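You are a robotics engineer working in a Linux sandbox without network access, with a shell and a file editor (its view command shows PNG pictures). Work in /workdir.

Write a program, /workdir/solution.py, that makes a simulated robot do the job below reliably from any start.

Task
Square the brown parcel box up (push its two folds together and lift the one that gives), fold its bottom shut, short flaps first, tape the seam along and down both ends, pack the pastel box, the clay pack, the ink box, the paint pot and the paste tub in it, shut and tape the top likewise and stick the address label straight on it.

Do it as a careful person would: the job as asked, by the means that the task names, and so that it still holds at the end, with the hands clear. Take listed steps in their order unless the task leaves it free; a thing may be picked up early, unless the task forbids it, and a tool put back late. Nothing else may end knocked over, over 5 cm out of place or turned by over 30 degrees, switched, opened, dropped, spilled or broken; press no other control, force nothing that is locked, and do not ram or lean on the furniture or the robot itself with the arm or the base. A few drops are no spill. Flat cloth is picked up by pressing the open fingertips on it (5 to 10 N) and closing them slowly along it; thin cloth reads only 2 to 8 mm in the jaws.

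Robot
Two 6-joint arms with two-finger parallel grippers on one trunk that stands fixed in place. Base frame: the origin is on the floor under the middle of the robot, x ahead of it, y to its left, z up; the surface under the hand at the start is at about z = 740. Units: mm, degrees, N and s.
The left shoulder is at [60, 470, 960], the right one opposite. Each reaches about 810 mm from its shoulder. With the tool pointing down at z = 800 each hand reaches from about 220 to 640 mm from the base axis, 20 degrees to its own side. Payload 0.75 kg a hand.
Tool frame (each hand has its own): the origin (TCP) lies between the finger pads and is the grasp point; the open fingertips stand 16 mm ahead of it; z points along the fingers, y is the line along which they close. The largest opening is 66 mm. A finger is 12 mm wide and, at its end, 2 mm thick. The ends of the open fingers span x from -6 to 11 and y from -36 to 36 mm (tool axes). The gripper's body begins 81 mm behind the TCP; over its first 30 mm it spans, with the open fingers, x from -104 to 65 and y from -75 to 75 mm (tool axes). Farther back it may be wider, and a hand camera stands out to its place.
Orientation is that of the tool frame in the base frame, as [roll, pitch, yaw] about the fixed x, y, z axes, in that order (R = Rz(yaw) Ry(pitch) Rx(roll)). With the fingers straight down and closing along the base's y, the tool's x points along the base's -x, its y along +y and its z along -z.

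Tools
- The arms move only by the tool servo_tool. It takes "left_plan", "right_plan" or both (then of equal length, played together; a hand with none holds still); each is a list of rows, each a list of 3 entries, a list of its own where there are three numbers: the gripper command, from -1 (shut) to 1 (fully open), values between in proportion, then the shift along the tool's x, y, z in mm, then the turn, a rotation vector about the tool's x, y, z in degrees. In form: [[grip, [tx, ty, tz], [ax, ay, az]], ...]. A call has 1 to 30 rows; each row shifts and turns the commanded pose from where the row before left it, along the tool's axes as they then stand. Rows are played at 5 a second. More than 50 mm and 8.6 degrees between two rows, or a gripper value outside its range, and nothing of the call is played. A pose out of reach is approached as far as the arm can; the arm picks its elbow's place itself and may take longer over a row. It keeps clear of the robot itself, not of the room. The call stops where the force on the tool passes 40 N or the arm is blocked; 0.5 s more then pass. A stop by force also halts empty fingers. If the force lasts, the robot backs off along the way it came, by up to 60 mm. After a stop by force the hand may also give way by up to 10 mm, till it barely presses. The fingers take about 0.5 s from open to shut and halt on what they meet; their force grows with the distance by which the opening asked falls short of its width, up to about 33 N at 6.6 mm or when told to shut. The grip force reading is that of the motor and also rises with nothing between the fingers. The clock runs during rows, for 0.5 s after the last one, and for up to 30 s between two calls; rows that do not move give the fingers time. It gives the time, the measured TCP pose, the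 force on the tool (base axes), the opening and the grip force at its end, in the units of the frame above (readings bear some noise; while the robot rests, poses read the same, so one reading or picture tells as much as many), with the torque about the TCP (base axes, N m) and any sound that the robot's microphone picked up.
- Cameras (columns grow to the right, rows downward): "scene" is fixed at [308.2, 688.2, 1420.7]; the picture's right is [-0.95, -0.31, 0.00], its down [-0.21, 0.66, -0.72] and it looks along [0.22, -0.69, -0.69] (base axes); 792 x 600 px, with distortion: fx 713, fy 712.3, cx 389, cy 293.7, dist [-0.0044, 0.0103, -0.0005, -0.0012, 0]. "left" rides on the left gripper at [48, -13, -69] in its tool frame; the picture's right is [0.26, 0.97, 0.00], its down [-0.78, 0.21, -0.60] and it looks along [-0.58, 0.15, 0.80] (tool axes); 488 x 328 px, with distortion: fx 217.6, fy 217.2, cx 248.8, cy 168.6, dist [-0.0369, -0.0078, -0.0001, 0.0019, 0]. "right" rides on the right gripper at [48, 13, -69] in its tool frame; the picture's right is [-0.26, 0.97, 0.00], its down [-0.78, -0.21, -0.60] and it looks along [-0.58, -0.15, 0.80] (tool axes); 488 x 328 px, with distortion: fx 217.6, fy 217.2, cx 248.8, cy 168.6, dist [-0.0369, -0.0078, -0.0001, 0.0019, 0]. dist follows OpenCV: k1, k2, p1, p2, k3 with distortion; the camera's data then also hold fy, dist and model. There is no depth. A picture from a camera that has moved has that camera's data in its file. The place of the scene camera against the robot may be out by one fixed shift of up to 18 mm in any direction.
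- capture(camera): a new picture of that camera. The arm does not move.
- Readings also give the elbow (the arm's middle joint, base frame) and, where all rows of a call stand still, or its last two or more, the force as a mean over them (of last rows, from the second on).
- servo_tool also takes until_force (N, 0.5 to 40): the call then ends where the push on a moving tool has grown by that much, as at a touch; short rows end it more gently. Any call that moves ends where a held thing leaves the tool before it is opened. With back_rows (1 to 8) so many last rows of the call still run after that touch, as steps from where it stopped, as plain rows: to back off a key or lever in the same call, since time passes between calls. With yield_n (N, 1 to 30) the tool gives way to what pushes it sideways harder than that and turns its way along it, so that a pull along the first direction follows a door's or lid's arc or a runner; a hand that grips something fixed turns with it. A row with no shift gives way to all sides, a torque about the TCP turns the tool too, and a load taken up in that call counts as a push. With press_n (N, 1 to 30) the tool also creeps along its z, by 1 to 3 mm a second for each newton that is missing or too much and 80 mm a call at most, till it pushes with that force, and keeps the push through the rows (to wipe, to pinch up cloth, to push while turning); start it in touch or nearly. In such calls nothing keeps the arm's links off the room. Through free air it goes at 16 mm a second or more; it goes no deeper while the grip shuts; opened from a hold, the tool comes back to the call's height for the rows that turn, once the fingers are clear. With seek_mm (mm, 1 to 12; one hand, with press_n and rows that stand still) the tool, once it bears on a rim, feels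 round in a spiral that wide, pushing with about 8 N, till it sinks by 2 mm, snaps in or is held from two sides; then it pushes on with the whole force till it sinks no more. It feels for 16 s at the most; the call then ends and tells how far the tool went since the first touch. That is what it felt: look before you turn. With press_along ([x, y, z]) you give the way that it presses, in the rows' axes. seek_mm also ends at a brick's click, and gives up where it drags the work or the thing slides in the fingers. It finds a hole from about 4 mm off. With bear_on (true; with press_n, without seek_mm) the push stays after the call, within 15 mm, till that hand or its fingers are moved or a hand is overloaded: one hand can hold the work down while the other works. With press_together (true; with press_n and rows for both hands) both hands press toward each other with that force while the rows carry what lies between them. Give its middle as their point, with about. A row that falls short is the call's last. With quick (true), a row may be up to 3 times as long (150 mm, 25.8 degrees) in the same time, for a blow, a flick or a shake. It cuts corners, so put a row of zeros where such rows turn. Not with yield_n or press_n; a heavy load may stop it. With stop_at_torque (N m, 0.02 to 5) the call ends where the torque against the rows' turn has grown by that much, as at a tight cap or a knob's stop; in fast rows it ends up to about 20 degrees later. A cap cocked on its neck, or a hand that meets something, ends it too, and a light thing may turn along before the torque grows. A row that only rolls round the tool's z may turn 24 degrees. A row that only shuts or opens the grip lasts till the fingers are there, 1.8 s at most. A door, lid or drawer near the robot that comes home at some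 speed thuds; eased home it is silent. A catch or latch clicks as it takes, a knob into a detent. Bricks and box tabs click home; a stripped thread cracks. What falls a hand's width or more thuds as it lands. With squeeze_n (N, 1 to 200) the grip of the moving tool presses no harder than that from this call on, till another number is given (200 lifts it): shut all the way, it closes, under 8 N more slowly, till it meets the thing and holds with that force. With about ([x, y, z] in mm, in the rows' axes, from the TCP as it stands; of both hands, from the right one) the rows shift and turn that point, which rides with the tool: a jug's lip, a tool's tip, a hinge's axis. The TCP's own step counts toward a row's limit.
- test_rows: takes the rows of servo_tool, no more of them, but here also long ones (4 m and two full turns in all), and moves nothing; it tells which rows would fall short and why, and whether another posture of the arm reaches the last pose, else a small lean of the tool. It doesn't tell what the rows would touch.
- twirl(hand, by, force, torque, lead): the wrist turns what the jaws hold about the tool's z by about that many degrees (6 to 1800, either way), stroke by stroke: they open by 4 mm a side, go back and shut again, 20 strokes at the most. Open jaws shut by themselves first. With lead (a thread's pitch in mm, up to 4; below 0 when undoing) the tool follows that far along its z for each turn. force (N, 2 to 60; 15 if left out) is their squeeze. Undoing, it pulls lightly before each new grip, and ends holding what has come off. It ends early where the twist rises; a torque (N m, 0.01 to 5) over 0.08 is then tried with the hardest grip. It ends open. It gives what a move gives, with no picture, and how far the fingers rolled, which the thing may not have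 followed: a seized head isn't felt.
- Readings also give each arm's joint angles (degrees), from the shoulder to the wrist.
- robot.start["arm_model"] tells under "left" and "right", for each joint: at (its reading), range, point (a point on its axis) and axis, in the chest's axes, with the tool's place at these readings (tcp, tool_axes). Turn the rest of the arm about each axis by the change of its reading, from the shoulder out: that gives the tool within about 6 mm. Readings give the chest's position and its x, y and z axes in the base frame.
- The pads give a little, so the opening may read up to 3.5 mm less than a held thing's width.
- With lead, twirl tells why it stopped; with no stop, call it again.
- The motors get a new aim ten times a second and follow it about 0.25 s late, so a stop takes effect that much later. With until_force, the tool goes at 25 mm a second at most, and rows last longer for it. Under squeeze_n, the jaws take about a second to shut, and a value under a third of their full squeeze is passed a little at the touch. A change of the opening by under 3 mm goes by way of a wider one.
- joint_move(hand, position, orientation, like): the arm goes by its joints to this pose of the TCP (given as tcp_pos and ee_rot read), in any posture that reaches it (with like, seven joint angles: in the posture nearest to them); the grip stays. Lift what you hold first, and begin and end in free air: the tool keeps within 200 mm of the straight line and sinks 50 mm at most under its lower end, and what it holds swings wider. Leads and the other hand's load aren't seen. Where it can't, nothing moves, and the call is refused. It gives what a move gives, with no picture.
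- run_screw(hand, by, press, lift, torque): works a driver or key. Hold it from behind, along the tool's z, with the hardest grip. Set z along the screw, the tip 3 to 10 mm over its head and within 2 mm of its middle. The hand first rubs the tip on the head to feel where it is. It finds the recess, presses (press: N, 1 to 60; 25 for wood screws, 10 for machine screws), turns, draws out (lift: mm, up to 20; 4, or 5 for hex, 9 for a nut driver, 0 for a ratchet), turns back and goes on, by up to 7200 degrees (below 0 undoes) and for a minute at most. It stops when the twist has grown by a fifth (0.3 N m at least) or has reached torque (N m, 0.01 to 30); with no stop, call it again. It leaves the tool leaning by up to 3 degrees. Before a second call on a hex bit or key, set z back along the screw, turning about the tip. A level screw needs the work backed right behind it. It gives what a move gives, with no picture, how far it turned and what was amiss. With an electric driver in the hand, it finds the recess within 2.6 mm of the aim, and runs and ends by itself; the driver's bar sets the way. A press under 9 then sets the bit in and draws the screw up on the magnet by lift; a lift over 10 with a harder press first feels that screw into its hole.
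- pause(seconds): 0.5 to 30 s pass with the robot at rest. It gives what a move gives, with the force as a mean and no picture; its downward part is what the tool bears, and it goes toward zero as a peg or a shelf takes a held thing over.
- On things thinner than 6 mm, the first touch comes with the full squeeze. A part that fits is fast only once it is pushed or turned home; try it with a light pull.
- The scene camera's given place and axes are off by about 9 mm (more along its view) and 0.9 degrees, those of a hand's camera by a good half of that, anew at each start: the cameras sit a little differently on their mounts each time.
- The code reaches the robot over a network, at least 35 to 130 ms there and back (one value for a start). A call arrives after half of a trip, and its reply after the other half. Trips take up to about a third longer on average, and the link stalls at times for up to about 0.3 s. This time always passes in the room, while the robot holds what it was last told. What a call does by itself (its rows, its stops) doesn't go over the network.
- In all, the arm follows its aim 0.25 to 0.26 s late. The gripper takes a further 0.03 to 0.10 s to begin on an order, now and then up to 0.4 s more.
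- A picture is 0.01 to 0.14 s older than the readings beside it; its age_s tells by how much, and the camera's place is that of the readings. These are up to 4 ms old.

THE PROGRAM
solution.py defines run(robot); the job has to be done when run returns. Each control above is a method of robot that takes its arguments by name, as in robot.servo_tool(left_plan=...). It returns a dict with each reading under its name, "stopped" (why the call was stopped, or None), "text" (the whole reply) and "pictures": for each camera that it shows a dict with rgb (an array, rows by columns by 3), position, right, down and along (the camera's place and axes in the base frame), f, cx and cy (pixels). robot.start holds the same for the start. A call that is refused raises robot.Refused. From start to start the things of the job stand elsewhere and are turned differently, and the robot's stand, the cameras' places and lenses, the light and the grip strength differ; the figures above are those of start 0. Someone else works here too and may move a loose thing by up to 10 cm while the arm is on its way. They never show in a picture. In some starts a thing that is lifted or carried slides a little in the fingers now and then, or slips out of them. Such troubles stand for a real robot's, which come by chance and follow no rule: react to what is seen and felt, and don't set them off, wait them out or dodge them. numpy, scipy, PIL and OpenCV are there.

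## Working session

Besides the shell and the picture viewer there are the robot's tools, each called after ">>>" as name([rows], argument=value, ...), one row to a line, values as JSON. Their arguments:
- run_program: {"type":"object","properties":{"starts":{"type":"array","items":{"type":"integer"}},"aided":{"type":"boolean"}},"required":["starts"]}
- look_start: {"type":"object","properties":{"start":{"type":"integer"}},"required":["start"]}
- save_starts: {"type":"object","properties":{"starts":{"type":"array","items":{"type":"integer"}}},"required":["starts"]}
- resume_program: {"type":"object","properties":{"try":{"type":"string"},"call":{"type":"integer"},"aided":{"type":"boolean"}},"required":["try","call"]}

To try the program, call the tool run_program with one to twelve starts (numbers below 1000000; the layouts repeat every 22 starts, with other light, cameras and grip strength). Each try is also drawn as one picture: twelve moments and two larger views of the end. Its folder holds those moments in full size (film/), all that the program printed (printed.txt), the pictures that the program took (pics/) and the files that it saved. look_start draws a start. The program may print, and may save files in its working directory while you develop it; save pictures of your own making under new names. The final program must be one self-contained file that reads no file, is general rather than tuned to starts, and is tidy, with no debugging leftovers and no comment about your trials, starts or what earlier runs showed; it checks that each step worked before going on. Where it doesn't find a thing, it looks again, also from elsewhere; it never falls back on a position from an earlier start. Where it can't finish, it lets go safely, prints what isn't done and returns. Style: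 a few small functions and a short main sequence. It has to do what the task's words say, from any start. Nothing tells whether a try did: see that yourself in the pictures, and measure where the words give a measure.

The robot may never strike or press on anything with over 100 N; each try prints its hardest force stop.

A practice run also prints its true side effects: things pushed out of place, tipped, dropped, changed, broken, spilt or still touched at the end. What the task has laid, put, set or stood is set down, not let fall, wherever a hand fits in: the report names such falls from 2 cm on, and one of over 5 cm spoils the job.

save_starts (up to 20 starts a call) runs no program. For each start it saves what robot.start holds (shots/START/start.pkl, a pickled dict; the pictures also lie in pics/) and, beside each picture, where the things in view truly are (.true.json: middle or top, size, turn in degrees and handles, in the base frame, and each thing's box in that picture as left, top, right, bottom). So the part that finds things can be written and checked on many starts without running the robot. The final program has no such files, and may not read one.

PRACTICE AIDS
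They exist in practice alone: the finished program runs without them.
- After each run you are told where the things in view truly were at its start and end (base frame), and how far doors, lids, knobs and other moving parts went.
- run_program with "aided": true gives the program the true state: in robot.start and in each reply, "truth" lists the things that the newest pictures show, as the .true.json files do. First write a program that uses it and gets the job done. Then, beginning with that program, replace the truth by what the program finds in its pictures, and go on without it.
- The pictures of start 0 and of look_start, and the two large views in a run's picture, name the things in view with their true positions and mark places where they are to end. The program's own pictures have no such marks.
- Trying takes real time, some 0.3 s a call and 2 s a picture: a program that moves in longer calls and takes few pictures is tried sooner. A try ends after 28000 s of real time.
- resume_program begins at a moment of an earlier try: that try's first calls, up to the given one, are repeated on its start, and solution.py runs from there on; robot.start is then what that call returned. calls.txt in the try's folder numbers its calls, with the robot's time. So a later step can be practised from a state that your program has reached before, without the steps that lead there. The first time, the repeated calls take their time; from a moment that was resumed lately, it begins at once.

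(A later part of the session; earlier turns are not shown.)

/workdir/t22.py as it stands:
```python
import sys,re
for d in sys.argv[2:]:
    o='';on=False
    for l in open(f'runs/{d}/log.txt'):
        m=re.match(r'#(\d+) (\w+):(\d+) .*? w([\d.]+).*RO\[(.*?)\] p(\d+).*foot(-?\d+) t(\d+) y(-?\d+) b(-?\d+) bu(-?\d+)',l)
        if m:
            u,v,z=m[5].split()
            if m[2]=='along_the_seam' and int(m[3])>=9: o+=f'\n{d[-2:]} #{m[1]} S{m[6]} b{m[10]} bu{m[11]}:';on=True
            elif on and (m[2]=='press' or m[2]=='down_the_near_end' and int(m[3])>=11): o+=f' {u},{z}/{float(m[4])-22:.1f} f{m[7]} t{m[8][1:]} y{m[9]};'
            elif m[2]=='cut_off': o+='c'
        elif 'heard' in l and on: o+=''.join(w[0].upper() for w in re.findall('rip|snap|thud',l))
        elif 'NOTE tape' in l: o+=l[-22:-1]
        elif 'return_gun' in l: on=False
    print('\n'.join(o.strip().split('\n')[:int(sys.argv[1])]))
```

```bash
cd /workdir && sed -n '/^def cuboid/,/^def on_table/p;/^Good/,$p' src/c_models.py; sed -n '/def blobs/,/^$/p' src/b_vision.py; cat t3.py | head -20; grep -A30 -m1 "PRINT" runs/101_start85/log.txt | grep "fit paint" | cut -c1-110 | head -6; python3 t22.py 1 101_start{78,69,89,71,82} | cut -c1-110
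```

```text
def cuboid(length, width, low, high, x=0, y=0):
    return np.array([(x + i * length / 2, y + j * width / 2, z) for i in (-1, 1) for j in (-1, 1) for z in (low, high)])


def drum(diameter, low, high, x=0, y=0):
    return np.array([(x + diameter / 2 * cos(a), y + diameter / 2 * sin(a), z)
                     for a in range(0, 360, 24) for z in (low, high)])


def on_table(*groups):
Good = namedtuple("Good", "name size model symmetry depth spot tool")


def good(name, colour, size, lid, depth, spot, tool):
    """Depth of the grip, spot in the box, and the tool's heading and pitch there."""
    shape = drum(size[0], TRAY + size[2] - lid, TRAY + size[2]) if lid else cuboid(*size[:2], TRAY, TRAY + size[2])
    symmetry = 15 if lid else 90 if size[0] == size[1] else 180
    return Good(name, size, Model(on_table(shape), colour, .2, .38), symmetry, depth, spot, tool)


GOODS = (good("pastel box", "purple", (100, 52, 22), 0, 12, (-16, -13), (133, 20)),
         good("clay pack", "green", (85, 40, 28), 0, 14, (59, 31), (-137, 28)),
         good("ink box", "dark", (42, 42, 55), 0, 16, (73, -44), (136, 36)),
         good("paint pot", "red", (40, 40, 46), 12, 16, (-74, 47), (-46, 36)),
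         good("paste tub", "yellow", (46, 46, 36), 12, 14, (-74, -43), (44, 33)))

LABEL = Model(on_table(cuboid(114, 76, 75, 75.2)), "white", .2, .45)
STUCK_LABEL = Model(on_table(cuboid(114, 76, TOP, TOP + .2)), "white", .2, .45)
GUN = Model(on_table(drum(72, 55.8, 56, 37, 10.3), cuboid(127, 20.5, 16.5, 41.5, -87.5, -17)), "red", .2, .45)
    def blobs(self, colour, z, centre, within):
        """Where the largest patches of a colour lie, if they are at height z."""
        patches = ((self.mask(colour) > .5) & (self.covered == 0)).astype(np.uint8)
        _, _, stats, middles = cv2.connectedComponentsWithStats(cv2.morphologyEx(patches, cv2.MORPH_CLOSE, np.ones((5, 5))))
        spots = [self.ground(middles[k], z)[:2] for k in 1 + np.argsort(-stats[1:, 4]) if stats[k, 4] > 100]
        return [spot for spot in spots if np.hypot(*(spot - centre[:2])) < within][:3]

from dev import *
from multiprocessing import Pool
class Fake:
    def capture(s,camera): return {'pictures':{camera:s.d['pic']}}
def load(f):
    d=pickle.load(open(f,'rb'));d['pic']['rgb']=cv2.imdecode(d['pic']['rgb'],1)[:,:,::-1].copy();r=Fake();r.start=d['r'];r.d=d
    a=B.Worker(r);a.eyes.believe(d['state'][:36],d['cov'][:36,:36]);return d,a,a.eyes.snap(d['cam'])
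def one(f):
    d,a,v=load(f);o=[];im=v.rgb.copy();st=a.eyes.state,a.eyes.cov
    for g in B.GOODS:
        t=truth_of(g.name.replace(' ','_'),d['T'])
        if t is None or t[1]<170 or not glob.glob(f[:-4]+'_'+g.name.split()[0]+'*.jpg'): continue
        a.eyes.believe(*st);a.eyes.last=None;v.fix=v.link@a.eyes.state[:36]
        x=B.spot_good(a,g,[v],vec(520,310,770));m=a.eyes.last
        if m is None: o.append(f'{g.name[:5]} none');continue
        e=m.x[:3]-t;e[2]=(e[2]+g.symmetry/2)%g.symmetry-g.symmetry/2 if g.symmetry>15 else 0
        o.append(f'{g.name[:5]} q{m.quality:.2f} n{m.seen} {I(e)}');over(v,g.model,m.x,(0,255,0) if x is not None else(255,0,255),im)
    n=f.split('/');n=n[1][1:].replace('_start','s')+'_'+n[3][:3];cv2.imwrite(f'v/g{n}.jpg',im[:,:,::-1]);return n+' '+d['where'][:4]+' '+re.sub(r'\[ +','[',re.sub(' +',' ',' | '.join(o)))
if __name__=='__main__':
    F=sorted({f[:f.index('/ov/')+7]+'.pkl' for k in('ink','pastel','clay','paint','paste') for f in glob.glob(f'runs/{sys.argv[1]}*/ov/*_{k}*.jpg')})
 fit paint_pot #418 left ok q0.64 n17 s8 x[413.5 151.4 -0. ] err[-5.5 4.4 174. ] 0.0s
 fit paint_pot #421 left NO q0.69 n7 s3 x[417.9 155.4 0. ] err[-1.1 8.4 174. ] 0.0s
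 fit paint_pot #421 left ok q0.69 n7 s3 x[417.9 155.4 0. ] err[-1.1 8.4 174. ] 0.0s
 fit paint_pot #424 left NO q0.69 n7 s3 x[415.2 152.7 -0. ] err[-3.8 5.7 174. ] 0.0s
 fit paint_pot #421 left NO q0.69 n7 s3 x[417.8 155.6 0. ] err[-1.2 8.6 174. ] 0.0s
 fit paint_pot #424 left ok q0.69 n7 s3 x[415.2 152.7 -0. ] err[-3.8 5.7 174. ] 0.0s
78 #170 S22 b0 bu-3: -128,-17/-0.2 f-39 t3 y1; -126,-16/-0.1 f-40 t4 y0;R -126,-18/-0.1 f-43 t4 y0; -126,-21/0
69 #171 S25 b-1 bu-4:R -135,-12/-0.2 f-38 t3 y2; -133,-7/0.0 f-37 t4 y0;R -132,-10/0.1 f-42 t4 y0; -132,-13/0.
89 #175 S26 b-0 bu-4: -137,-14/0.0 f-38 t3 y3; -137,-11/-0.5 f-35 t3 y1;R -136,-12/0.0 f-38 t3 y1; -139,-17/0.
71 #175 S29 b-0 bu1: -135,-11/-0.1 f-37 t3 y2; -134,-7/-0.5 f-34 t4 y-0;R -135,-8/-0.5 f-35 t3 y-0; -135,-14/-
82 #171 S31 b1 bu-2: -127,-14/-0.2 f-37 t2 y2; -124,-11/-0.1 f-38 t3 y1;R -123,-17/-0.3 f-46 t2 y1; -123,-20/-
```

```bash
cd /workdir && wc -l src/*.py && cat src/a_base.py
```

```text
  377 src/a_base.py
  297 src/b_vision.py
   86 src/c_models.py
  143 src/d_look.py
  199 src/e_box.py
  409 src/f_tape.py
  209 src/g_pack.py
  108 src/h_label.py
   18 src/z_main.py
 1846 total
"""Square up a parcel box, tape its bottom, pack it, tape its top and label it."""
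import math
import re
from collections import namedtuple
from contextlib import suppress
from functools import partial

import cv2
import numpy as np
from scipy.linalg import block_diag
from scipy.ndimage import map_coordinates
from scipy.spatial.transform import Rotation

TABLE = 740
X, Y, Z = np.eye(3)
NONE = np.zeros(3)
OPEN, SHUT = 1, -1
HANDS = ("left", "right")


class Trouble(Exception):
    """A step did not go as it should."""


# ---------------------------------------------------------------- geometry

def vec(*values):
    return np.array(values, float)


def unit(v):
    return np.asarray(v, float) / np.linalg.norm(v)


def cos(degrees):
    return math.cos(math.radians(degrees))


def sin(degrees):
    return math.sin(math.radians(degrees))


def heading(v):
    return math.degrees(math.atan2(v[1], v[0]))


def wrap(degrees):
    return (np.asarray(degrees) + 180) % 360 - 180


def turn(rotvec):
    return cv2.Rodrigues(np.radians(np.asarray(rotvec, float)))[0]


def rotvec(R):
    return Rotation.from_matrix(R).as_rotvec(degrees=True)


def Rx(degrees):
    return turn(degrees * X)


def Ry(degrees):
    return turn(degrees * Y)


def Rz(degrees):
    return turn(degrees * Z)


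def frame(z, x=None, y=None):
    """Axes with z as given and x or y as near as possible to the direction given."""
    z = unit(z)
    x = unit(np.cross(y, z) if x is None else x - z * np.dot(x, z))
    return np.array([x, np.cross(z, x), z]).T


DOWN = frame(-Z, y=Y)


class Place:
    """A spot and heading on the table; calling it turns local coordinates into base coordinates."""

    def __init__(self, x, y, yaw):
        self.pose, self.yaw = vec(x, y, yaw), yaw
        self.origin, self.R = vec(x, y, TABLE), Rz(yaw)
        self.u, self.v = self.R[:, 0], self.R[:, 1]

    def __call__(self, u, v, z):
        return self.origin + self.R @ vec(u, v, z)

    def local(self, point):
        return (point - self.origin) @ self.R

    def carry(self, groups):
        return [self.origin + np.asarray(points, float) @ self.R.T for points in groups]

    def near(self, pose, mm, degrees):
        return np.hypot(*(self.pose - pose)[:2]) < mm and abs(wrap(self.yaw - pose[2])) < degrees

    def lean(self, along, across, bracket):
        """Fingers down, the hand leaning toward +u and +v, its bracket at a heading from u."""
        z = vec(-sin(along) / cos(along), -sin(across) / cos(across), -1)
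        return self.R @ frame(z, x=-vec(cos(bracket), sin(bracket), 0))


# ---------------------------------------------------------------- arm model

SHOULDER = {"left": vec(60, 470, 960), "right": vec(60, -470, 960)}
SIDE = {"left": -1, "right": 1}
ELBOW, FOREARM, HAND, FINGERTIP, REACH = vec(59.55, 0, 300), 300, 199.8, 16, 602
LOWEST, HIGHEST = vec(-175, -104, 2, -175, 8, -175), vec(175, 70, 178, 175, 126, 175)
BULK = np.array([(0, -60, -85), (0, 60, -85), (-82, 0, -115), (-40, 0, -118), (0, 0, -150), (0, 0, -200), (0, 0, -20)])
STIFFNESS = vec(60, 265, 227, 14, 37, 10)       # N m per radian
FRICTION = vec(.11, .28, .42, .2, .22, .2)      # degrees by which a joint trails its command


def links(hand, q):
    """Elbow, wrist, TCP, tool axes and the six joint axes at these joint angles."""
    side = SIDE[hand]
    R1 = Rz(side * q[0])
    R3 = R1 @ Ry(q[1] + q[2])
    R4 = R3 @ Rz(side * q[3])
    R6 = R4 @ Ry(q[4]) @ Rz(side * q[5])
    elbow = SHOULDER[hand] + R1 @ Ry(q[1]) @ ELBOW
    wrist = elbow + FOREARM * R3[:, 2]
    axes = np.array([side * Z, R1[:, 1], R1[:, 1], side * R3[:, 2], R4[:, 1], side * R6[:, 2]])
    return elbow, wrist, wrist + HAND * R6[:, 2], R6, axes


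def forward(hand, q):
    return links(hand, q)[2:4]


def stretch(hand, p, R):
    return np.linalg.norm(p - HAND * R[:, 2] - SHOULDER[hand])


def inverse(hand, p, R):
    wrist = p - HAND * R[:, 2] - SHOULDER[hand]
    upper, kink = np.linalg.norm(ELBOW), heading(ELBOW[::-2])
    bend = math.degrees(math.acos(np.clip((wrist @ wrist - upper ** 2 - FOREARM ** 2) / (2 * upper * FOREARM), -1, 1)))
    lift = heading((wrist[2], np.hypot(*wrist[:2]))) - heading((upper + FOREARM * cos(bend), FOREARM * sin(bend)))
    M = (Rz(heading(wrist)) @ Ry(lift + bend)).T @ R
    side = SIDE[hand]
    return vec(side * heading(wrist), lift - kink, bend + kink, side * heading(M[:, 2]),
               heading((M[2, 2], np.hypot(*M[:2, 2]))), side * heading((-M[2, 0], M[2, 1])))


def margin(hand, p, R):
    """Millimetres of reach or degrees of a joint's range that are left, whichever is less."""
    q = inverse(hand, p, R)
    return min(REACH - stretch(hand, p, R), (q - LOWEST).min(), (HIGHEST - q).min())


def within_reach(hand, p, R, spare=0):
    """The tool axes, leant toward the shoulder as far as it takes to reach p."""
    axis = np.cross(R[:, 2], p - SHOULDER[hand])
    for degrees in np.arange(0, 45, .5):
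        leant = turn(degrees * unit(axis)) @ R
        if stretch(hand, p, leant) <= REACH - spare:
            return leant
    raise Trouble(f"the {hand} hand cannot reach {np.round(p)}")


def eased(hand, p, R):
    """The tool axes, leant as little as it takes to be at p with some room in every joint."""
    leans = [turn(lean * vec(cos(a), sin(a), 0)) @ R for lean in range(0, 61, 4) for a in range(0, 360, 30)]
    return max(leans, key=lambda leant: min(12, margin(hand, p, leant)))


def jacobian(hand, q, point):
    """Shift of a point on the tool (mm) and turn of the tool (degrees) per degree of each joint."""
    elbow, wrist, _, _, axes = links(hand, q)
    pivots = np.array([SHOULDER[hand], SHOULDER[hand], elbow, wrist, wrist, wrist])
    return np.hstack([np.radians(np.cross(axes, point - pivots)), axes]).T


def joint_lead(hand, q, way):
    """Degrees by which the command must lead each joint to make up for friction and sag."""
    elbow, wrist, _, R, axes = links(hand, q)
    masses = ((wrist + 100 * R[:, 2], .9), ((elbow + wrist) / 2, .9), ((SHOULDER[hand] + elbow) / 2, .8))
    shoulder = sum(np.cross(at - SHOULDER[hand], -.00981 * kg * Z) for at, kg in masses) @ axes[1]
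    forearm = np.cross(100 * R[:, 2], -.00883 * Z) @ axes[3]
    return (FRICTION + vec(0, .065 * abs(shoulder), 0, 0, 0, 0)) * way - vec(0, .13 * shoulder + .1, .33, .45 * forearm, 0, 0)


# ---------------------------------------------------------------- motion

# A way point: TCP, tool axes, gripper command and the force to push with. None keeps what was.
To = namedtuple("To", "p R grip push", defaults=(None,) * 4)


def tip(p, R, grip=None, push=None):
    """The way point that puts the fingertips at p."""
    return To(p - FINGERTIP * R[:, 2], R, grip, push)


def together(*stages):
    """Stages that each give a way point for both hands, as each hand's way."""
    return {hand: [stage[hand] for stage in stages] for hand in HANDS}


class Arm:
    """Turns true way points into the rows that bring a soft, miscalibrated arm there."""

    def __init__(self, hand, read):
        self.hand, self.sent = hand, read
        self.aim = To(*read, OPEN, NONE)
        self.offsets, self.shift = np.zeros(6), NONE
        self.way, self.trim, self.sag = np.zeros(6), np.zeros(6), np.zeros(6)
        self.q = inverse(hand, *read)
        self.hold()

    def hold(self, contact=NONE, weight=0, centre=NONE):
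        """Say where the held tool touches the work and where its weight hangs (tool axes)."""
        self.contact, self.weight, self.centre = contact, weight, centre

    def true(self, p, R):
        p, R = forward(self.hand, inverse(self.hand, p, R) + self.offsets)
        return p + self.shift, R

    def joints(self, p, R):
        return inverse(self.hand, p - self.shift, within_reach(self.hand, p - self.shift, R))

    def row(self, to):
        q = self.joints(to.p, to.R)
        change = wrap(q - self.q)
        self.way = np.clip(self.way + change / .15, -1, 1)
        self.trim = self.trim * np.exp(-np.abs(change).max() / 25)
        torque = sum(jacobian(self.hand, q, to.p + to.R @ at)[:3].T @ force
                     for at, force in ((self.contact, to.push), (self.centre, self.weight * Z)))
        give = np.degrees(np.degrees(torque) / 1000 / STIFFNESS)
        p, R = forward(self.hand, q - self.offsets + joint_lead(self.hand, q, self.way) + self.trim + self.sag + give)
        p0, R0 = self.sent
        shift, spin = R0.T @ (p - p0), rotvec(R0.T @ R)
        share = 1 / max(1, np.linalg.norm(shift) / 49.5, np.linalg.norm(spin) / 8.5)
        self.sent, self.aim, self.q = (p0 + R0 @ shift * share, R0 @ turn(spin * share)), to, q
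        return [float(to.grip), (shift * share).tolist(), (spin * share).tolist()]


def between(a, b, t):
    return To(a.p + (b.p - a.p) * t, a.R @ turn(rotvec(a.R.T @ b.R) * t), b.grip, a.push + (b.push - a.push) * t)


class Arms:
    """Both arms, moved in true coordinates."""

    def __init__(self, robot):
        self.robot, self.reply, self.heard = robot, robot.start, ""
        self.arm = {hand: Arm(hand, self.read(hand)) for hand in HANDS}

    def read(self, hand):
        R = Rotation.from_euler("xyz", self.reply[hand + "_ee_rot"], degrees=True).as_matrix()
        return vec(*self.reply[hand + "_tcp_pos"]), R

    def pose(self, hand):
        return self.arm[hand].true(*self.read(hand))

    def fingertip(self, hand):
        p, R = self.pose(hand)
        return p + FINGERTIP * R[:, 2]

    def aim(self, hand):
        return self.arm[hand].aim

    def width(self, hand):
        return self.reply[hand + "_width"]

    def move(self, step=36, swing=6.5, squeeze=None, **ways):
        """Straight lines through each hand's way points, at most step mm and swing degrees a row."""
        ways = {hand: way if isinstance(way, list) else [way] for hand, way in ways.items()}
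        now, points = {hand: self.aim(hand) for hand in ways}, {hand: [] for hand in ways}
        for leg in range(max(map(len, ways.values()))):
            goal = {hand: To(*(old if new is None else new for old, new in zip(now[hand], way[min(leg, len(way) - 1)])))
                    for hand, way in ways.items()}
            rows = max(max(np.linalg.norm(b.p - a.p) / step, np.linalg.norm(rotvec(a.R.T @ b.R)) / swing,
                           np.linalg.norm(b.push - a.push) / 3, 1) for a, b in zip(now.values(), goal.values()))
            rows = math.ceil(rows - 1e-6)
            for hand in ways:
                points[hand] += [between(now[hand], goal[hand], (k + 1) / rows) for k in range(rows)]
            now = goal
        for first in range(0, max(map(len, points.values())), 30):
            self.play({hand: way[first:first + 30] for hand, way in points.items()}, squeeze)

    def play(self, points, squeeze, tries=3):
        for hand, way in points.items():
            for to in way:
                self.arm[hand].joints(to.p, to.R)
        before = {hand: self.aim(hand) for hand in HANDS}
        plans = {hand + "_plan": [self.arm[hand].row(to) for to in way] for hand, way in points.items()}
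        self.reply = self.robot.servo_tool(**plans, **({"squeeze_n": squeeze} if squeeze else {}))
        self.heard += "".join(line for line in self.reply["text"].splitlines() if "heard" in line)
        short = re.search(r"row \d+:.*short by ([\d.]+) mm and ([\d.]+) deg", self.reply["text"])
        stop = self.reply["stopped"] or not short and "".join(re.findall(".*pose is now the measured.*", self.reply["text"]))
        if stop or short:
            slight = self.harmless(stop, before) if stop else float(short[1]) < 15 and float(short[2]) < 6
            for hand in HANDS if stop else points:
                self.start_afresh(hand)
            if not (slight and tries):
                raise Trouble(stop or "a hand fell short")
            played = int(re.findall(r"row (\d+)", (stop or short[0]) + " row 0")[0])
            self.play({hand: way[min(played, len(way) - 1):] for hand, way in points.items()}, squeeze, tries - 1)

    def harmless(self, stop, before):
        """A jolt as the fingers shut, or something leaving fingers that did not hold it."""
        hand = "left" if "left hand" in stop else "right"
        if "left the tool" in stop:
            return self.aim(hand).grip != SHUT
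        return self.aim(hand).grip != before[hand].grip and np.allclose(self.aim(hand).p, before[hand].p)

    def start_afresh(self, hand):
        """After a call that was cut short, command the pose that the hand is in."""
        arm = self.arm[hand]
        arm.sent, arm.aim = self.read(hand), To(*self.pose(hand), arm.aim.grip, NONE)
        if not self.reply["stopped"]:
            with suppress(self.robot.Refused):
                self.reply = self.robot.joint_move(hand=hand, position=self.reply[hand + "_tcp_pos"],
                                                   orientation=self.reply[hand + "_ee_rot"],
                                                   like=self.reply[hand + "_joint angles"])

    def go(self, **goals):
        """Through free air, each joint turning evenly; how far the arm then lags teaches how it sags."""
        ends = {hand: (self.arm[hand].q, self.arm[hand].joints(to.p, to.R)) for hand, to in goals.items()}
        for rows in range(2, 120):
            paths = {hand: [forward(hand, q) for q in np.linspace(*qs, rows + 1)] for hand, qs in ends.items()}
            if all(np.abs(b - a).max() <= 12 * rows for a, b in ends.values()) and all(
                    np.linalg.norm(b[0] - a[0]) <= 42 and np.trace(a[1].T @ b[1]) >= 1 + 2 * cos(7.6)
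                    for path in paths.values() for a, b in zip(path, path[1:])):
                break
        self.move(60, 9, **{hand: [To(p + self.arm[hand].shift, R, goals[hand].grip, NONE) for p, R in path[1:]]
                            for hand, path in paths.items()})
        astray = [hand for hand in goals if np.linalg.norm(self.pose(hand)[0] - self.aim(hand).p) > 25]
        for hand in goals:
            if hand in astray:
                self.start_afresh(hand)
            else:
                self.arm[hand].sag += .3 * np.clip(self.lag(hand), -1, 1)
        if astray:
            self.move(**{hand: goals[hand] for hand in astray})

    def lag(self, hand):
        return wrap(self.arm[hand].q - self.arm[hand].joints(*self.pose(hand)))

    def settle(self, *hands):
        """Trim away what is left between the aim and the reading."""
        for _ in range(2):
            off = [hand for hand in hands if np.linalg.norm(self.pose(hand)[0] - self.aim(hand).p) > 1.5]
            if not off:
                return
            for hand in off:
                arm, error = self.arm[hand], self.lag(hand)
                error[np.abs(error) < .07] = 0
                arm.trim = arm.trim + np.clip(np.where(error * arm.way < np.abs(error) / 2, .6, 1) * error, -1.5, 1.5)
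                arm.way = np.where(error != 0, np.sign(error), arm.way)
            self.move(**{hand: [To(), To()] for hand in off})

    def grip(self, hand, grip):
        self.play({hand: [self.aim(hand)._replace(grip=grip)]}, None)

    def rise(self, hand, height):
        """Straight up, to this height over the table."""
        p = vec(*self.aim(hand).p[:2], max(self.aim(hand).p[2], TABLE + height))
        self.move(step=25, **{hand: To(p, eased(hand, p, self.aim(hand).R), push=NONE)})

    def lower(self, hands, depth, lag, step=3):
        """Go down by depth at the most, each hand until it is held up so much that it lags."""
        def behind(hand):
            return (self.pose(hand)[0] - self.aim(hand).p)[2]
        before = {hand: behind(hand) for hand in hands}
        for _ in range(depth // step):
            free = [hand for hand in hands if behind(hand) - before[hand] < lag]
            if free:
                self.move(**{hand: To(self.aim(hand).p - step * Z) for hand in free})

    def rest(self, seconds=.5):
        self.reply = self.robot.pause(seconds=seconds)
```

```bash
cd /workdir && cat src/f_tape.py
```

```text
# ---------------------------------------------------------------- folding the flaps

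ASTRIDE = .5    # the opening at which the left fingers hold both long flaps


def on_flap(half, hinge, angle, r, off):
    """Distance from the box's middle, and height, of a point on the outer face of a flap folded in by angle."""
    return half - r * sin(angle) + (3.4 + off) * cos(angle), hinge + r * cos(angle) + (3.4 + off) * sin(angle) - 7


def fold_short_flaps(bot, top):
    """Crease both short flaps well past level; the left hand stays on the near one."""
    box = bot.box
    left, right = box.lean(-49, -8, -12), box.lean(22, -22, 90)

    def flaps(angle, force=0, off=0, left=left):
        u, z = on_flap(110, top - 8, angle, 56, off)
        return {"left": tip(box(-u, -8, z), left, SHUT, force * box.R @ vec(cos(angle), .045, -sin(angle))),
                "right": tip(box(u, 4, z), right, SHUT, force * box.R @ vec(-cos(angle), -.045, -sin(angle)))}
    bot.go(left=tip(box(-160, -10, top + 131), left, SHUT), right=tip(box(138, 0, top + 106), right, SHUT))
    bot.move(**flaps(0, off=18))
    creasing = [flaps(angle, 3.5) for angle in (12, 35, 60, 85, 112 if top == BOTTOM else 106)]
    bot.move(step=8, **together(flaps(0), *creasing, flaps(98, 3.5, left=box.lean(-53, -8, -12))))
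    if any(np.linalg.norm(bot.pose(hand)[0] - bot.aim(hand).p) > 30 for hand in HANDS):
        raise Trouble("the short flaps do not give")
    bot.move(right=[flaps(85, 2)["right"], flaps(60)["right"], tip(box(60, -12, top + 71), right)])
    bot.box = Place(*box(9, 0, 0)[:2], box.yaw)


def spread_long_flaps(bot, top):
    """Bend the long flaps outward: one that leans in keeps the short ones from folding."""
    def inside(v, z, force=0):
        return {"left": tip(box(-25, v, top + z), box.lean(-35, 20, 0), SHUT, force * box.v),
                "right": tip(box(-25, -v, top + z), box.lean(15, -30, 90), SHUT, -force * box.v)}
    box = bot.box
    bot.go(**inside(75, 140))
    bot.move(step=12, **together(inside(50, 100), inside(50, 52), inside(70, 52), inside(104, 46, 3), inside(70, 70), inside(75, 140)))


def fold_long_flaps(bot, top):
    """Fold the long flaps over the short ones, and end with the left fingers holding them down astride the seam."""
    box, hinge = bot.box, top - 4
    astride, left, right = box.lean(0, -3, 90), box.lean(-25, 15, 0), box.lean(15, -35, 90)

    def held_flap(angle, back=0, grip=None, push=None):
        T, z = box.R @ Rx(angle), vec(sin(68), 0, -cos(68))
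        return To(box(-91, 80, hinge - 5) + T @ (vec(0, 1.7, 52) - back * z), T @ frame(z, x=-Z), grip, push)

    def right_flap(angle, force=0, u=10, off=0):
        v, z = on_flap(80, hinge, angle, 59 - 6 * sin(angle), off)
        return tip(box(u, -v, z), right, SHUT, force * box.R @ vec(0, cos(angle), -sin(angle)))

    def outer_pad(v, z, u=-40, push=None):
        return tip(box(u, v, z) - 25 * np.sign(left[:, 1] @ box.v) * left[:, 1], left, ASTRIDE, push)

    def left_flap(angle, force=0, off=0):
        return outer_pad(*on_flap(80, hinge, angle, 58, off), push=force * box.R @ vec(0, -cos(angle), -sin(angle)))
    bot.move(right=tip(box(16, -14, hinge + 60), astride, OPEN))
    bot.settle("right")
    bot.move(step=8, right=[tip(box(u, -14, hinge + z), astride, push=-force * Z)
                            for u, z, force in ((15, 35, 0), (8, 15, 2), (2, -8, 3), (-5, -28, 5))])
    start = bot.aim("left").p
    bot.move(left=[To(start + box.R @ vec(-45, 0, 45), push=NONE), To(start + box.R @ vec(-135, 0, 115))])
    bot.move(left=held_flap(0, 70, .6))
    bot.move(left=held_flap(0))
    pinch_flap(bot, "left")
    bot.move(swing=4, left=[held_flap(0, push=-5 * Z), *(held_flap(angle, push=-7 * Z - 2 * box.v) for angle in (25, 49))])
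    bot.move(right=To(box(0, -14, hinge - 2), grip=-.9, push=NONE))
    bot.move(right=[To(), tip(box(0, -15, hinge + 15), astride), tip(box(10, -20, hinge + 105), astride)])
    bot.move(left=held_flap(54, push=-9 * Z), right=[tip(box(10, -110, hinge + 105), right, SHUT), right_flap(0, off=18)])
    stages = ((0, 0), (12, 4), (35, 4.5), (60, 4.5), (80, 4.5))
    bot.move(step=8, right=[*(right_flap(*stage) for stage in stages), right_flap(90, 6, 26, 2)],
             left=[To(push=-9 * Z - .7 * force * cos(angle) * box.v) for angle, force in stages])
    bot.move(left=held_flap(48, push=NONE))
    bot.grip("left", -.5)
    bot.move(left=[held_flap(42, 50), To(box(-150, 60, hinge + 120)), outer_pad(75, hinge + 100, -50), left_flap(30, off=15)])
    bot.move(step=8, left=[left_flap(*stage) for stage in ((35, 0), (55, 3), (75, 4.5), (92, 6))])
    bot.move(left=tip(box(-40, 0, hinge - 4), box.lean(-25, 0, 0), push=-10 * Z))
    bot.move(right=[tip(box(50, -60, hinge + 70), right, push=NONE), tip(box(60, -130, hinge + 130), right)])


def find_seam(bot, top):
    """The left camera looks along the seam that its fingers hold shut; lengthwise that view counts for little."""
    found = bot.eyes.fit(bot.eyes.snap("left"), Model(on_table(*lid(top, 0)), None, .25, .3), [bot.box.pose], (8, 8, 3))
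    if found is None:
        raise Trouble("the long flaps do not meet")
    seen = Place(*found)
    bot.box = Place(*seen(.7 * (seen.local(bot.box.origin)[0] - 3), 0, 0)[:2], seen.yaw)


# ---------------------------------------------------------------- taping

def gun_axes(swing):
    """The gun's axes in the tool's, its nose swung down between the fingers by so much."""
    return np.array([[cos(swing), 0, sin(swing)], [0, -1, 0], [sin(swing), 0, -cos(swing)]])


ROLLER = vec(194, -29, 10.5)     # from the grip on the gun's handle to its roller


def gun_handle(gun):
    """Where the lying gun is gripped, and at which heading: its own, as far as the wrist can turn."""
    p = gun(-46, -17, 0)
    return Place(*p[:2], min(gun.yaw, heading(p - SHOULDER["right"]) - 9))


def take_gun(bot):
    """Lift the lying gun by its handle, so that it comes to hang with its roller down."""
    find_gun(bot)
    handle = gun_handle(bot.gun)
    bot.go(right=To(handle(-25, 0, 195), handle.R @ gun_axes(15), OPEN))
    bot.move(right=To(handle(-15, 0, 135), handle.R @ gun_axes(-5)))
    bot.settle("right")
    found = bot.eyes.fit(bot.eyes.snap("right"), GUN, [bot.gun.pose], (5, 5, 2.5), 8)
    if found is None:
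        raise Trouble("the tape gun is no longer where it was")
    bot.gun, bot.gun_home = Place(*found), bot.gun_home or Place(*found)
    handle = gun_handle(bot.gun)
    bot.move(step=12, right=[To(handle(-5, 0, 85), handle.R @ gun_axes(5)), To(handle(0, 0, 24))])
    bot.settle("right")
    bot.grip("right", SHUT)
    if not 17 < bot.width("right") < 27:
        raise Trouble("the fingers missed the gun's handle")
    bot.put_down["right"] = partial(return_gun, bot)
    bot.move(step=15, squeeze=14, right=[To(handle(120 - 120 * cos(a), 0, 24 + 200 * sin(a))) for a in (15, 30, 45, 60, 70)])
    bot.move(squeeze=200, right=[To(), To(), To(handle(30, 0, 280)), To(R=handle.R @ gun_axes(25))])


def return_gun(bot):
    bot.gun, handle, bot.put_down["right"] = bot.gun_home, gun_handle(bot.gun_home), partial(return_gun, bot)
    bot.go(right=To(handle(12, 0, 264), handle.R @ gun_axes(15)))
    bot.move(right=To(handle(22, 0, 159)))
    bot.arm["right"].hold()
    bot.move(step=10, squeeze=200, right=[To(handle(192 - 200 * cos(a), 0, 27 + 200 * sin(a))) for a in (30, 20, 10, 0)])
    bot.grip("right", OPEN)
    del bot.put_down["right"]
    bot.move(right=[To(handle(-23, 0, 90)), To(handle(-38, 0, 225))])


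def slide_gun_home(bot):
    """Gripped with the hand the other way round, the lying gun can be turned to any heading."""
    def handle(gun, z, grip=None):
        return To(gun(-52, -17, z), gun.R @ DOWN, grip)
    bot.go(right=handle(bot.gun, 180, OPEN))
    bot.move(right=handle(bot.gun, 80))
    bot.settle("right")
    bot.move(step=12, right=handle(bot.gun, 30))
    bot.grip("right", SHUT)
    bot.gun = bot.gun_home
    bot.move(step=6, swing=3, right=handle(bot.gun, 31))
    bot.grip("right", OPEN)
    bot.move(right=handle(bot.gun, 180))


def straighten_gun(bot):
    """leave the tape gun as it lay"""
    for _ in range(2):
        find_gun(bot)
        if bot.gun.near(bot.gun_home.pose, 28, 15):
            return
        attempt(bot, slide_gun_home, hands=["right"])


class Roller:
    """The gun in the right hand, steered by its roller: u along the seam, z over the flaps, and its backward lean."""

    def __init__(self, bot, top):
        self.bot, self.top, self.lead = bot, top, NONE
        self.strength = bot.reply["right_finger_force"]
        self.tilt = 0
        self.sits(49, 0, 0)

    def sits(self, swing, along, aside, twist=0):
        self.seat, self.arm = vec(swing, along, aside), ROLLER + (along, 0, aside)
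        self.axes = Rz(twist) @ gun_axes(swing)
        self.bot.arm["right"].hold(self.axes @ self.arm, 2.2, self.axes @ vec(90, 10, 0))

    def at(self):
        p, R = self.bot.pose("right")
        return self.bot.box.local(p + R @ self.axes @ self.arm) - self.top * Z

    def to(self, u, z, lean, push=NONE, v=0):
        box = self.bot.box
        R = box.R @ Ry(-lean) @ Rx(-self.tilt) @ ON_END
        return To(box(*self.lead + (u, v, self.top + z)) - R @ self.arm, R @ self.axes.T, None, box.R @ push)

    def roll(self, u, z, lean, push=NONE, step=6, **left):
        """Go on under a push, which takes the place of u or z but not beyond them, and make up for the lag across it."""
        free, goal, at = push == 0, vec(u, 0, z), self.at()
        goal, self.lead = np.where((goal - at) * push > 0, at, goal), self.lead * free
        self.bot.move(step=step, swing=3, right=self.to(goal[0], goal[2], lean, push), **left)
        self.lead = np.clip(self.lead + (goal - self.at()) * free * (.3, .6, .6), -20, 20)

    def on_wall(self, u, z, lean, force, step=4):
        self.roll(u, z, lean, -np.sign(u) * force * X, step)


def lay_gun_aside(bot, roller):
    """Lift the roller clear of the box and put the gun back."""
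    u, _, z = roller.at()
    u, roller.lead = u if z > 5 or abs(u) < 70 else max(u, 145) if u > 0 else min(u, -170), NONE
    bot.move(step=15, right=[roller.to(u, z + 10, 26 * (u < -100)), roller.to(u, 45, 5, v=-30)])
    bot.move(right=roller.to(0, 70, 0, v=-150))
    return_gun(bot)


def hold_of_gun(bot, roller):
    """Measure how the gun sits in the fingers, from the tape on its roller."""
    p, R = bot.pose("right")

    def tape(swing, along, aside):
        span = np.vstack([drum(28, -24, 24), cuboid(1, 1, -24, 24, -50, 55)]) + ROLLER + (along, 0, aside)
        return [p + span @ (R @ gun_axes(swing)).T]
    found = bot.eyes.fit(bot.eyes.snap("left"), Model(tape, "orange", .2, .3), [roller.seat], (5, 7, 4), 5)
    if found is None:
        raise Trouble("I cannot see the tape on the gun's roller")
    roller.sits(*found)


def up_the_far_end(bot, roller):
    """Stick the tape's end low on the far wall, which tells where the box ends, and roll up over the edge."""
    low = -36 if roller.top == BOTTOM else -43
    roller.roll(140, low, -6, step=15)
    roller.roll(125, low, -6)
    roller.roll(116, low, -6, left=To(push=2 * bot.box.u - 12 * Z))
    force, widest = np.clip(roller.strength / 9.4, 3, 3.5), bot.width("right") + 1.9
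    roller.lead, bot.heard = roller.lead - 4 * Y, ""
    roller.on_wall(92, low, -6, force)
    for _ in range(3):
        roller.on_wall(92, low, -6, force)
        if "rip" in bot.heard:
            break
        force += .3
    for z in (low + 9, -21, -12):
        force -= .2 * (bot.width("right") > widest)
        roller.on_wall(92, z, -6, force)
    if "rip" not in bot.heard:
        raise Trouble("the tape does not catch on the box")
    bot.box, bot.heard = Place(*bot.box(roller.at()[0] - 107, 0, 0)[:2], bot.box.yaw), ""
    roller.on_wall(107, -3, -6, force)
    bot.move(step=4, right=[roller.to(103, 0, -6), roller.to(98, 24, -6)])
    roller.lead = vec(0, 2, 0)
    bot.move(step=4, right=[roller.to(94, 11, -6), roller.to(87, 10, -5, -3 * Z)], left=To(push=-12 * Z))


def on_the_flaps(roller, u, lean):
    """Roll on along the seam; if no tape comes off, the roller is running on its edge. Gives the roller's height."""
    rips, start = roller.bot.heard.count("rip"), roller.at()
    roller.roll(u, 9, lean, -7 * Z)
    at = roller.at()
    if at[2] < -3 or at[0] > u + 35:
        raise Trouble("the roller does not run on the flaps")
    if start[0] - at[0] > 12 and roller.bot.heard.count("rip") == rips:
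        roller.tilt = min(roller.tilt + 1.5, 4)
    return at[2]


def along_the_seam(bot, roller):
    """Roll along the seam and off the near edge, the left hand stepping aside half way. Gives the roller's height."""
    box, top = bot.box, roller.top
    roller.lead, roller.tilt = vec(0, 4, 0), 1
    for u, lean in ((80, -3), (62, 1), (42, 3)):
        on_the_flaps(roller, u, lean)
    aside = box.lean(-10, 44, -100)
    bot.move(left=[To(box(-60, 0, top + 54), push=NONE), tip(box(-30, 57, top + 39), aside, 0)])
    bot.move(step=10, left=[tip(box(-30, 55, top + 8), aside), tip(box(-30, 55, top + 3), aside, push=-10 * Z)])
    level = np.median([on_the_flaps(roller, u, 8) for u in (10, -20, -50, -78, -98)])
    bot.move(step=4, right=[roller.to(-112, level, 10, -6 * Z), roller.to(-126, level - 4, 12, -2 * Z)])
    return level


def down_the_near_end(bot, roller, level):
    """Lean the gun back, so that its blade is clear, and roll down the near wall until tape is heard to come off."""
    def press(depth, force):
        """The push twists the handle and pries the fingers open; the wrist turns along to keep the roller flat."""
        roller.on_wall(-105, level - depth, lean, force)
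        roller.sits(*roller.seat, np.interp(bot.width("right") - width, (0, 1.3, 3.8), (0, 8, 18)))
    roller.lead, roller.tilt, lean = NONE, 0, 71 if roller.top == BOTTOM else 68
    bot.move(step=5, swing=4, right=[roller.to(-134, level - 8, 16), roller.to(-135, level - 16, 60)])
    for _ in range(2):
        roller.roll(-135, level - 26, lean)
    width = bot.width("right")
    roller.roll(-124, level - 26, lean, left=To(push=-10 * Z - 2 * bot.box.u))
    for force in (3.5, 4.2):
        for depth in (31, 31, 32):
            press(depth, force)
        bot.heard = ""
        for depth in (40, 48, 55):
            press(depth, force)
        if "rip" in bot.heard:
            break


def cut_off(bot, roller, level):
    """Tip the blade into the tape and take the gun away; tells whether the tape snapped."""
    bot.heard = ""
    for lean in (57, 50, 44, 38, 32, 26):
        roller.on_wall(-102, level - 52, lean, np.clip(roller.strength / 10, 2.3, 3), 6)
        if "snap" in bot.heard and lean < 50:
            break
    roller.lead = NONE
    roller.sits(*roller.seat)
    bot.move(step=8, right=[roller.to(-148, level - 48, lean), roller.to(-175, -25, 26)], left=To(push=-10 * Z))
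    bot.move(right=[roller.to(-180, 45, 5, v=-30), roller.to(0, 70, 0, v=-150)],
             left=[To(bot.box(-30, 70, roller.top + 40), push=NONE), To(vec(330, 280, 1000))])
    return bot.heard.rfind("snap") > bot.heard.rfind("rip")


def run_tape(bot, top):
    """One strip up the far end, along the seam and down the near end."""
    roller = Roller(bot, top)
    bot.go(right=roller.to(160, 66, -2, v=-60))
    bot.put_down["right"] = partial(lay_gun_aside, bot, roller)
    for _ in range(2):
        roller.roll(140, 24, 0, step=30)
        hold_of_gun(bot, roller)
    up_the_far_end(bot, roller)
    level = along_the_seam(bot, roller)
    torn = "snap" in bot.heard
    down_the_near_end(bot, roller, level)
    cut = cut_off(bot, roller, level)
    bot.put_down["right"] = partial(return_gun, bot)
    if torn or not cut:
        raise Trouble("the tape did not sound like one piece")


def tape_shows(bot, top):
    """Whether tape is seen all along the seam and down both ends: it is yellower than the card beside it."""
    def yellower(view, u, z):
        _, green, blue = view.colours([box(u, v, z) for v in (-52, -9, 9, 52)]).T
        return (green - blue)[1:3].min() - np.fmin(*(green - blue)[::3])
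    box = bot.box
    bot.go(**{hand: viewpoint(hand, box(side * 225, -side * 90, 215 + top / 2), box(side * 110, 0, top), box.yaw + 60 + side * 90)
              for hand, side in SIDE.items()})
    bot.rest()
    ends = {side: bot.eyes.snap(hand) for hand, side in SIDE.items()}
    seam = [np.fmax.reduce([yellower(view, u, top) for view in (*bot.views, *ends.values())]) for u in range(-100, 101, 20)]
    walls = [yellower(view, side * 114, top - 28) for side, view in ends.items()]
    bot.note("tape", np.round(seam + walls, 2) * 100, [[z for z in range(8, 90, 4) if yellower(view, side * 114, top - z) > .08][-1:] for side, view in ends.items()])
    return not any(value < .15 for value in seam) and not any(value < .08 for value in walls)


def hold_seam(bot, top):
    """Put the left fingers back astride the seam."""
    box, R = bot.box, bot.box.lean(-25, 0, 0)
    bot.go(left=tip(box(-50, 0, top + 90), R, OPEN))
    bot.move(step=10, left=[tip(box(-40, 0, top + 5), R), tip(box(-40, 0, top - 6), R, ASTRIDE, -10 * Z)])


def tape_seam(bot, top, place, model):
    """Tape the seam that the left hand holds shut, and go over it again if need be."""
    for tries_left in (3, 2, 1, 0):
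        if not any(attempt(bot, take_gun, hands=["right"]) for _ in range(4)):
            raise Trouble("I cannot get hold of the tape gun")
        went_well = attempt(bot, run_tape, top, hands=["right"])
        if bot.aim("left").grip == ASTRIDE:
            continue
        if went_well:
            attempt(bot, return_gun, hands=["right"])
        else:
            let_go(bot, ["left"])
        find_box(bot, model, top)
        if (went_well or not tries_left) and tape_shows(bot, top):
            return
        if tries_left:
            if not bot.box.near(place.pose, 30, 9):
                slide_box(bot, place, model, top)
            hold_seam(bot, top)
    raise Trouble("the tape does not stick from end to end")


def fold_flaps(bot, top):
    fold_short_flaps(bot, top)
    fold_long_flaps(bot, top)
    find_seam(bot, top)


def fold_shut(bot, top, place, walls):
    for _ in range(3):
        if attempt(bot, fold_flaps, top):
            return
        find_box(bot, walls, top)
        if not bot.box.near(place.pose, 30, 9):
            slide_box(bot, place, walls, top)
        spread_long_flaps(bot, top)
        find_box(bot, walls, top)
    raise Trouble("the flaps do not lie down")


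def fold_bottom(bot):
    """fold the bottom shut"""
    fold_shut(bot, BOTTOM, FOLDING, UPTURNED_WALLS)


def tape_bottom(bot):
    """tape the bottom"""
    tape_seam(bot, BOTTOM, FOLDING, UPTURNED_BOX)


def fold_top(bot):
    """fold the top shut"""
    fold_shut(bot, TOP, SHUTTING, WALLS)


def tape_top(bot):
    """tape the top"""
    tape_seam(bot, TOP, SHUTTING, PARCEL)
```

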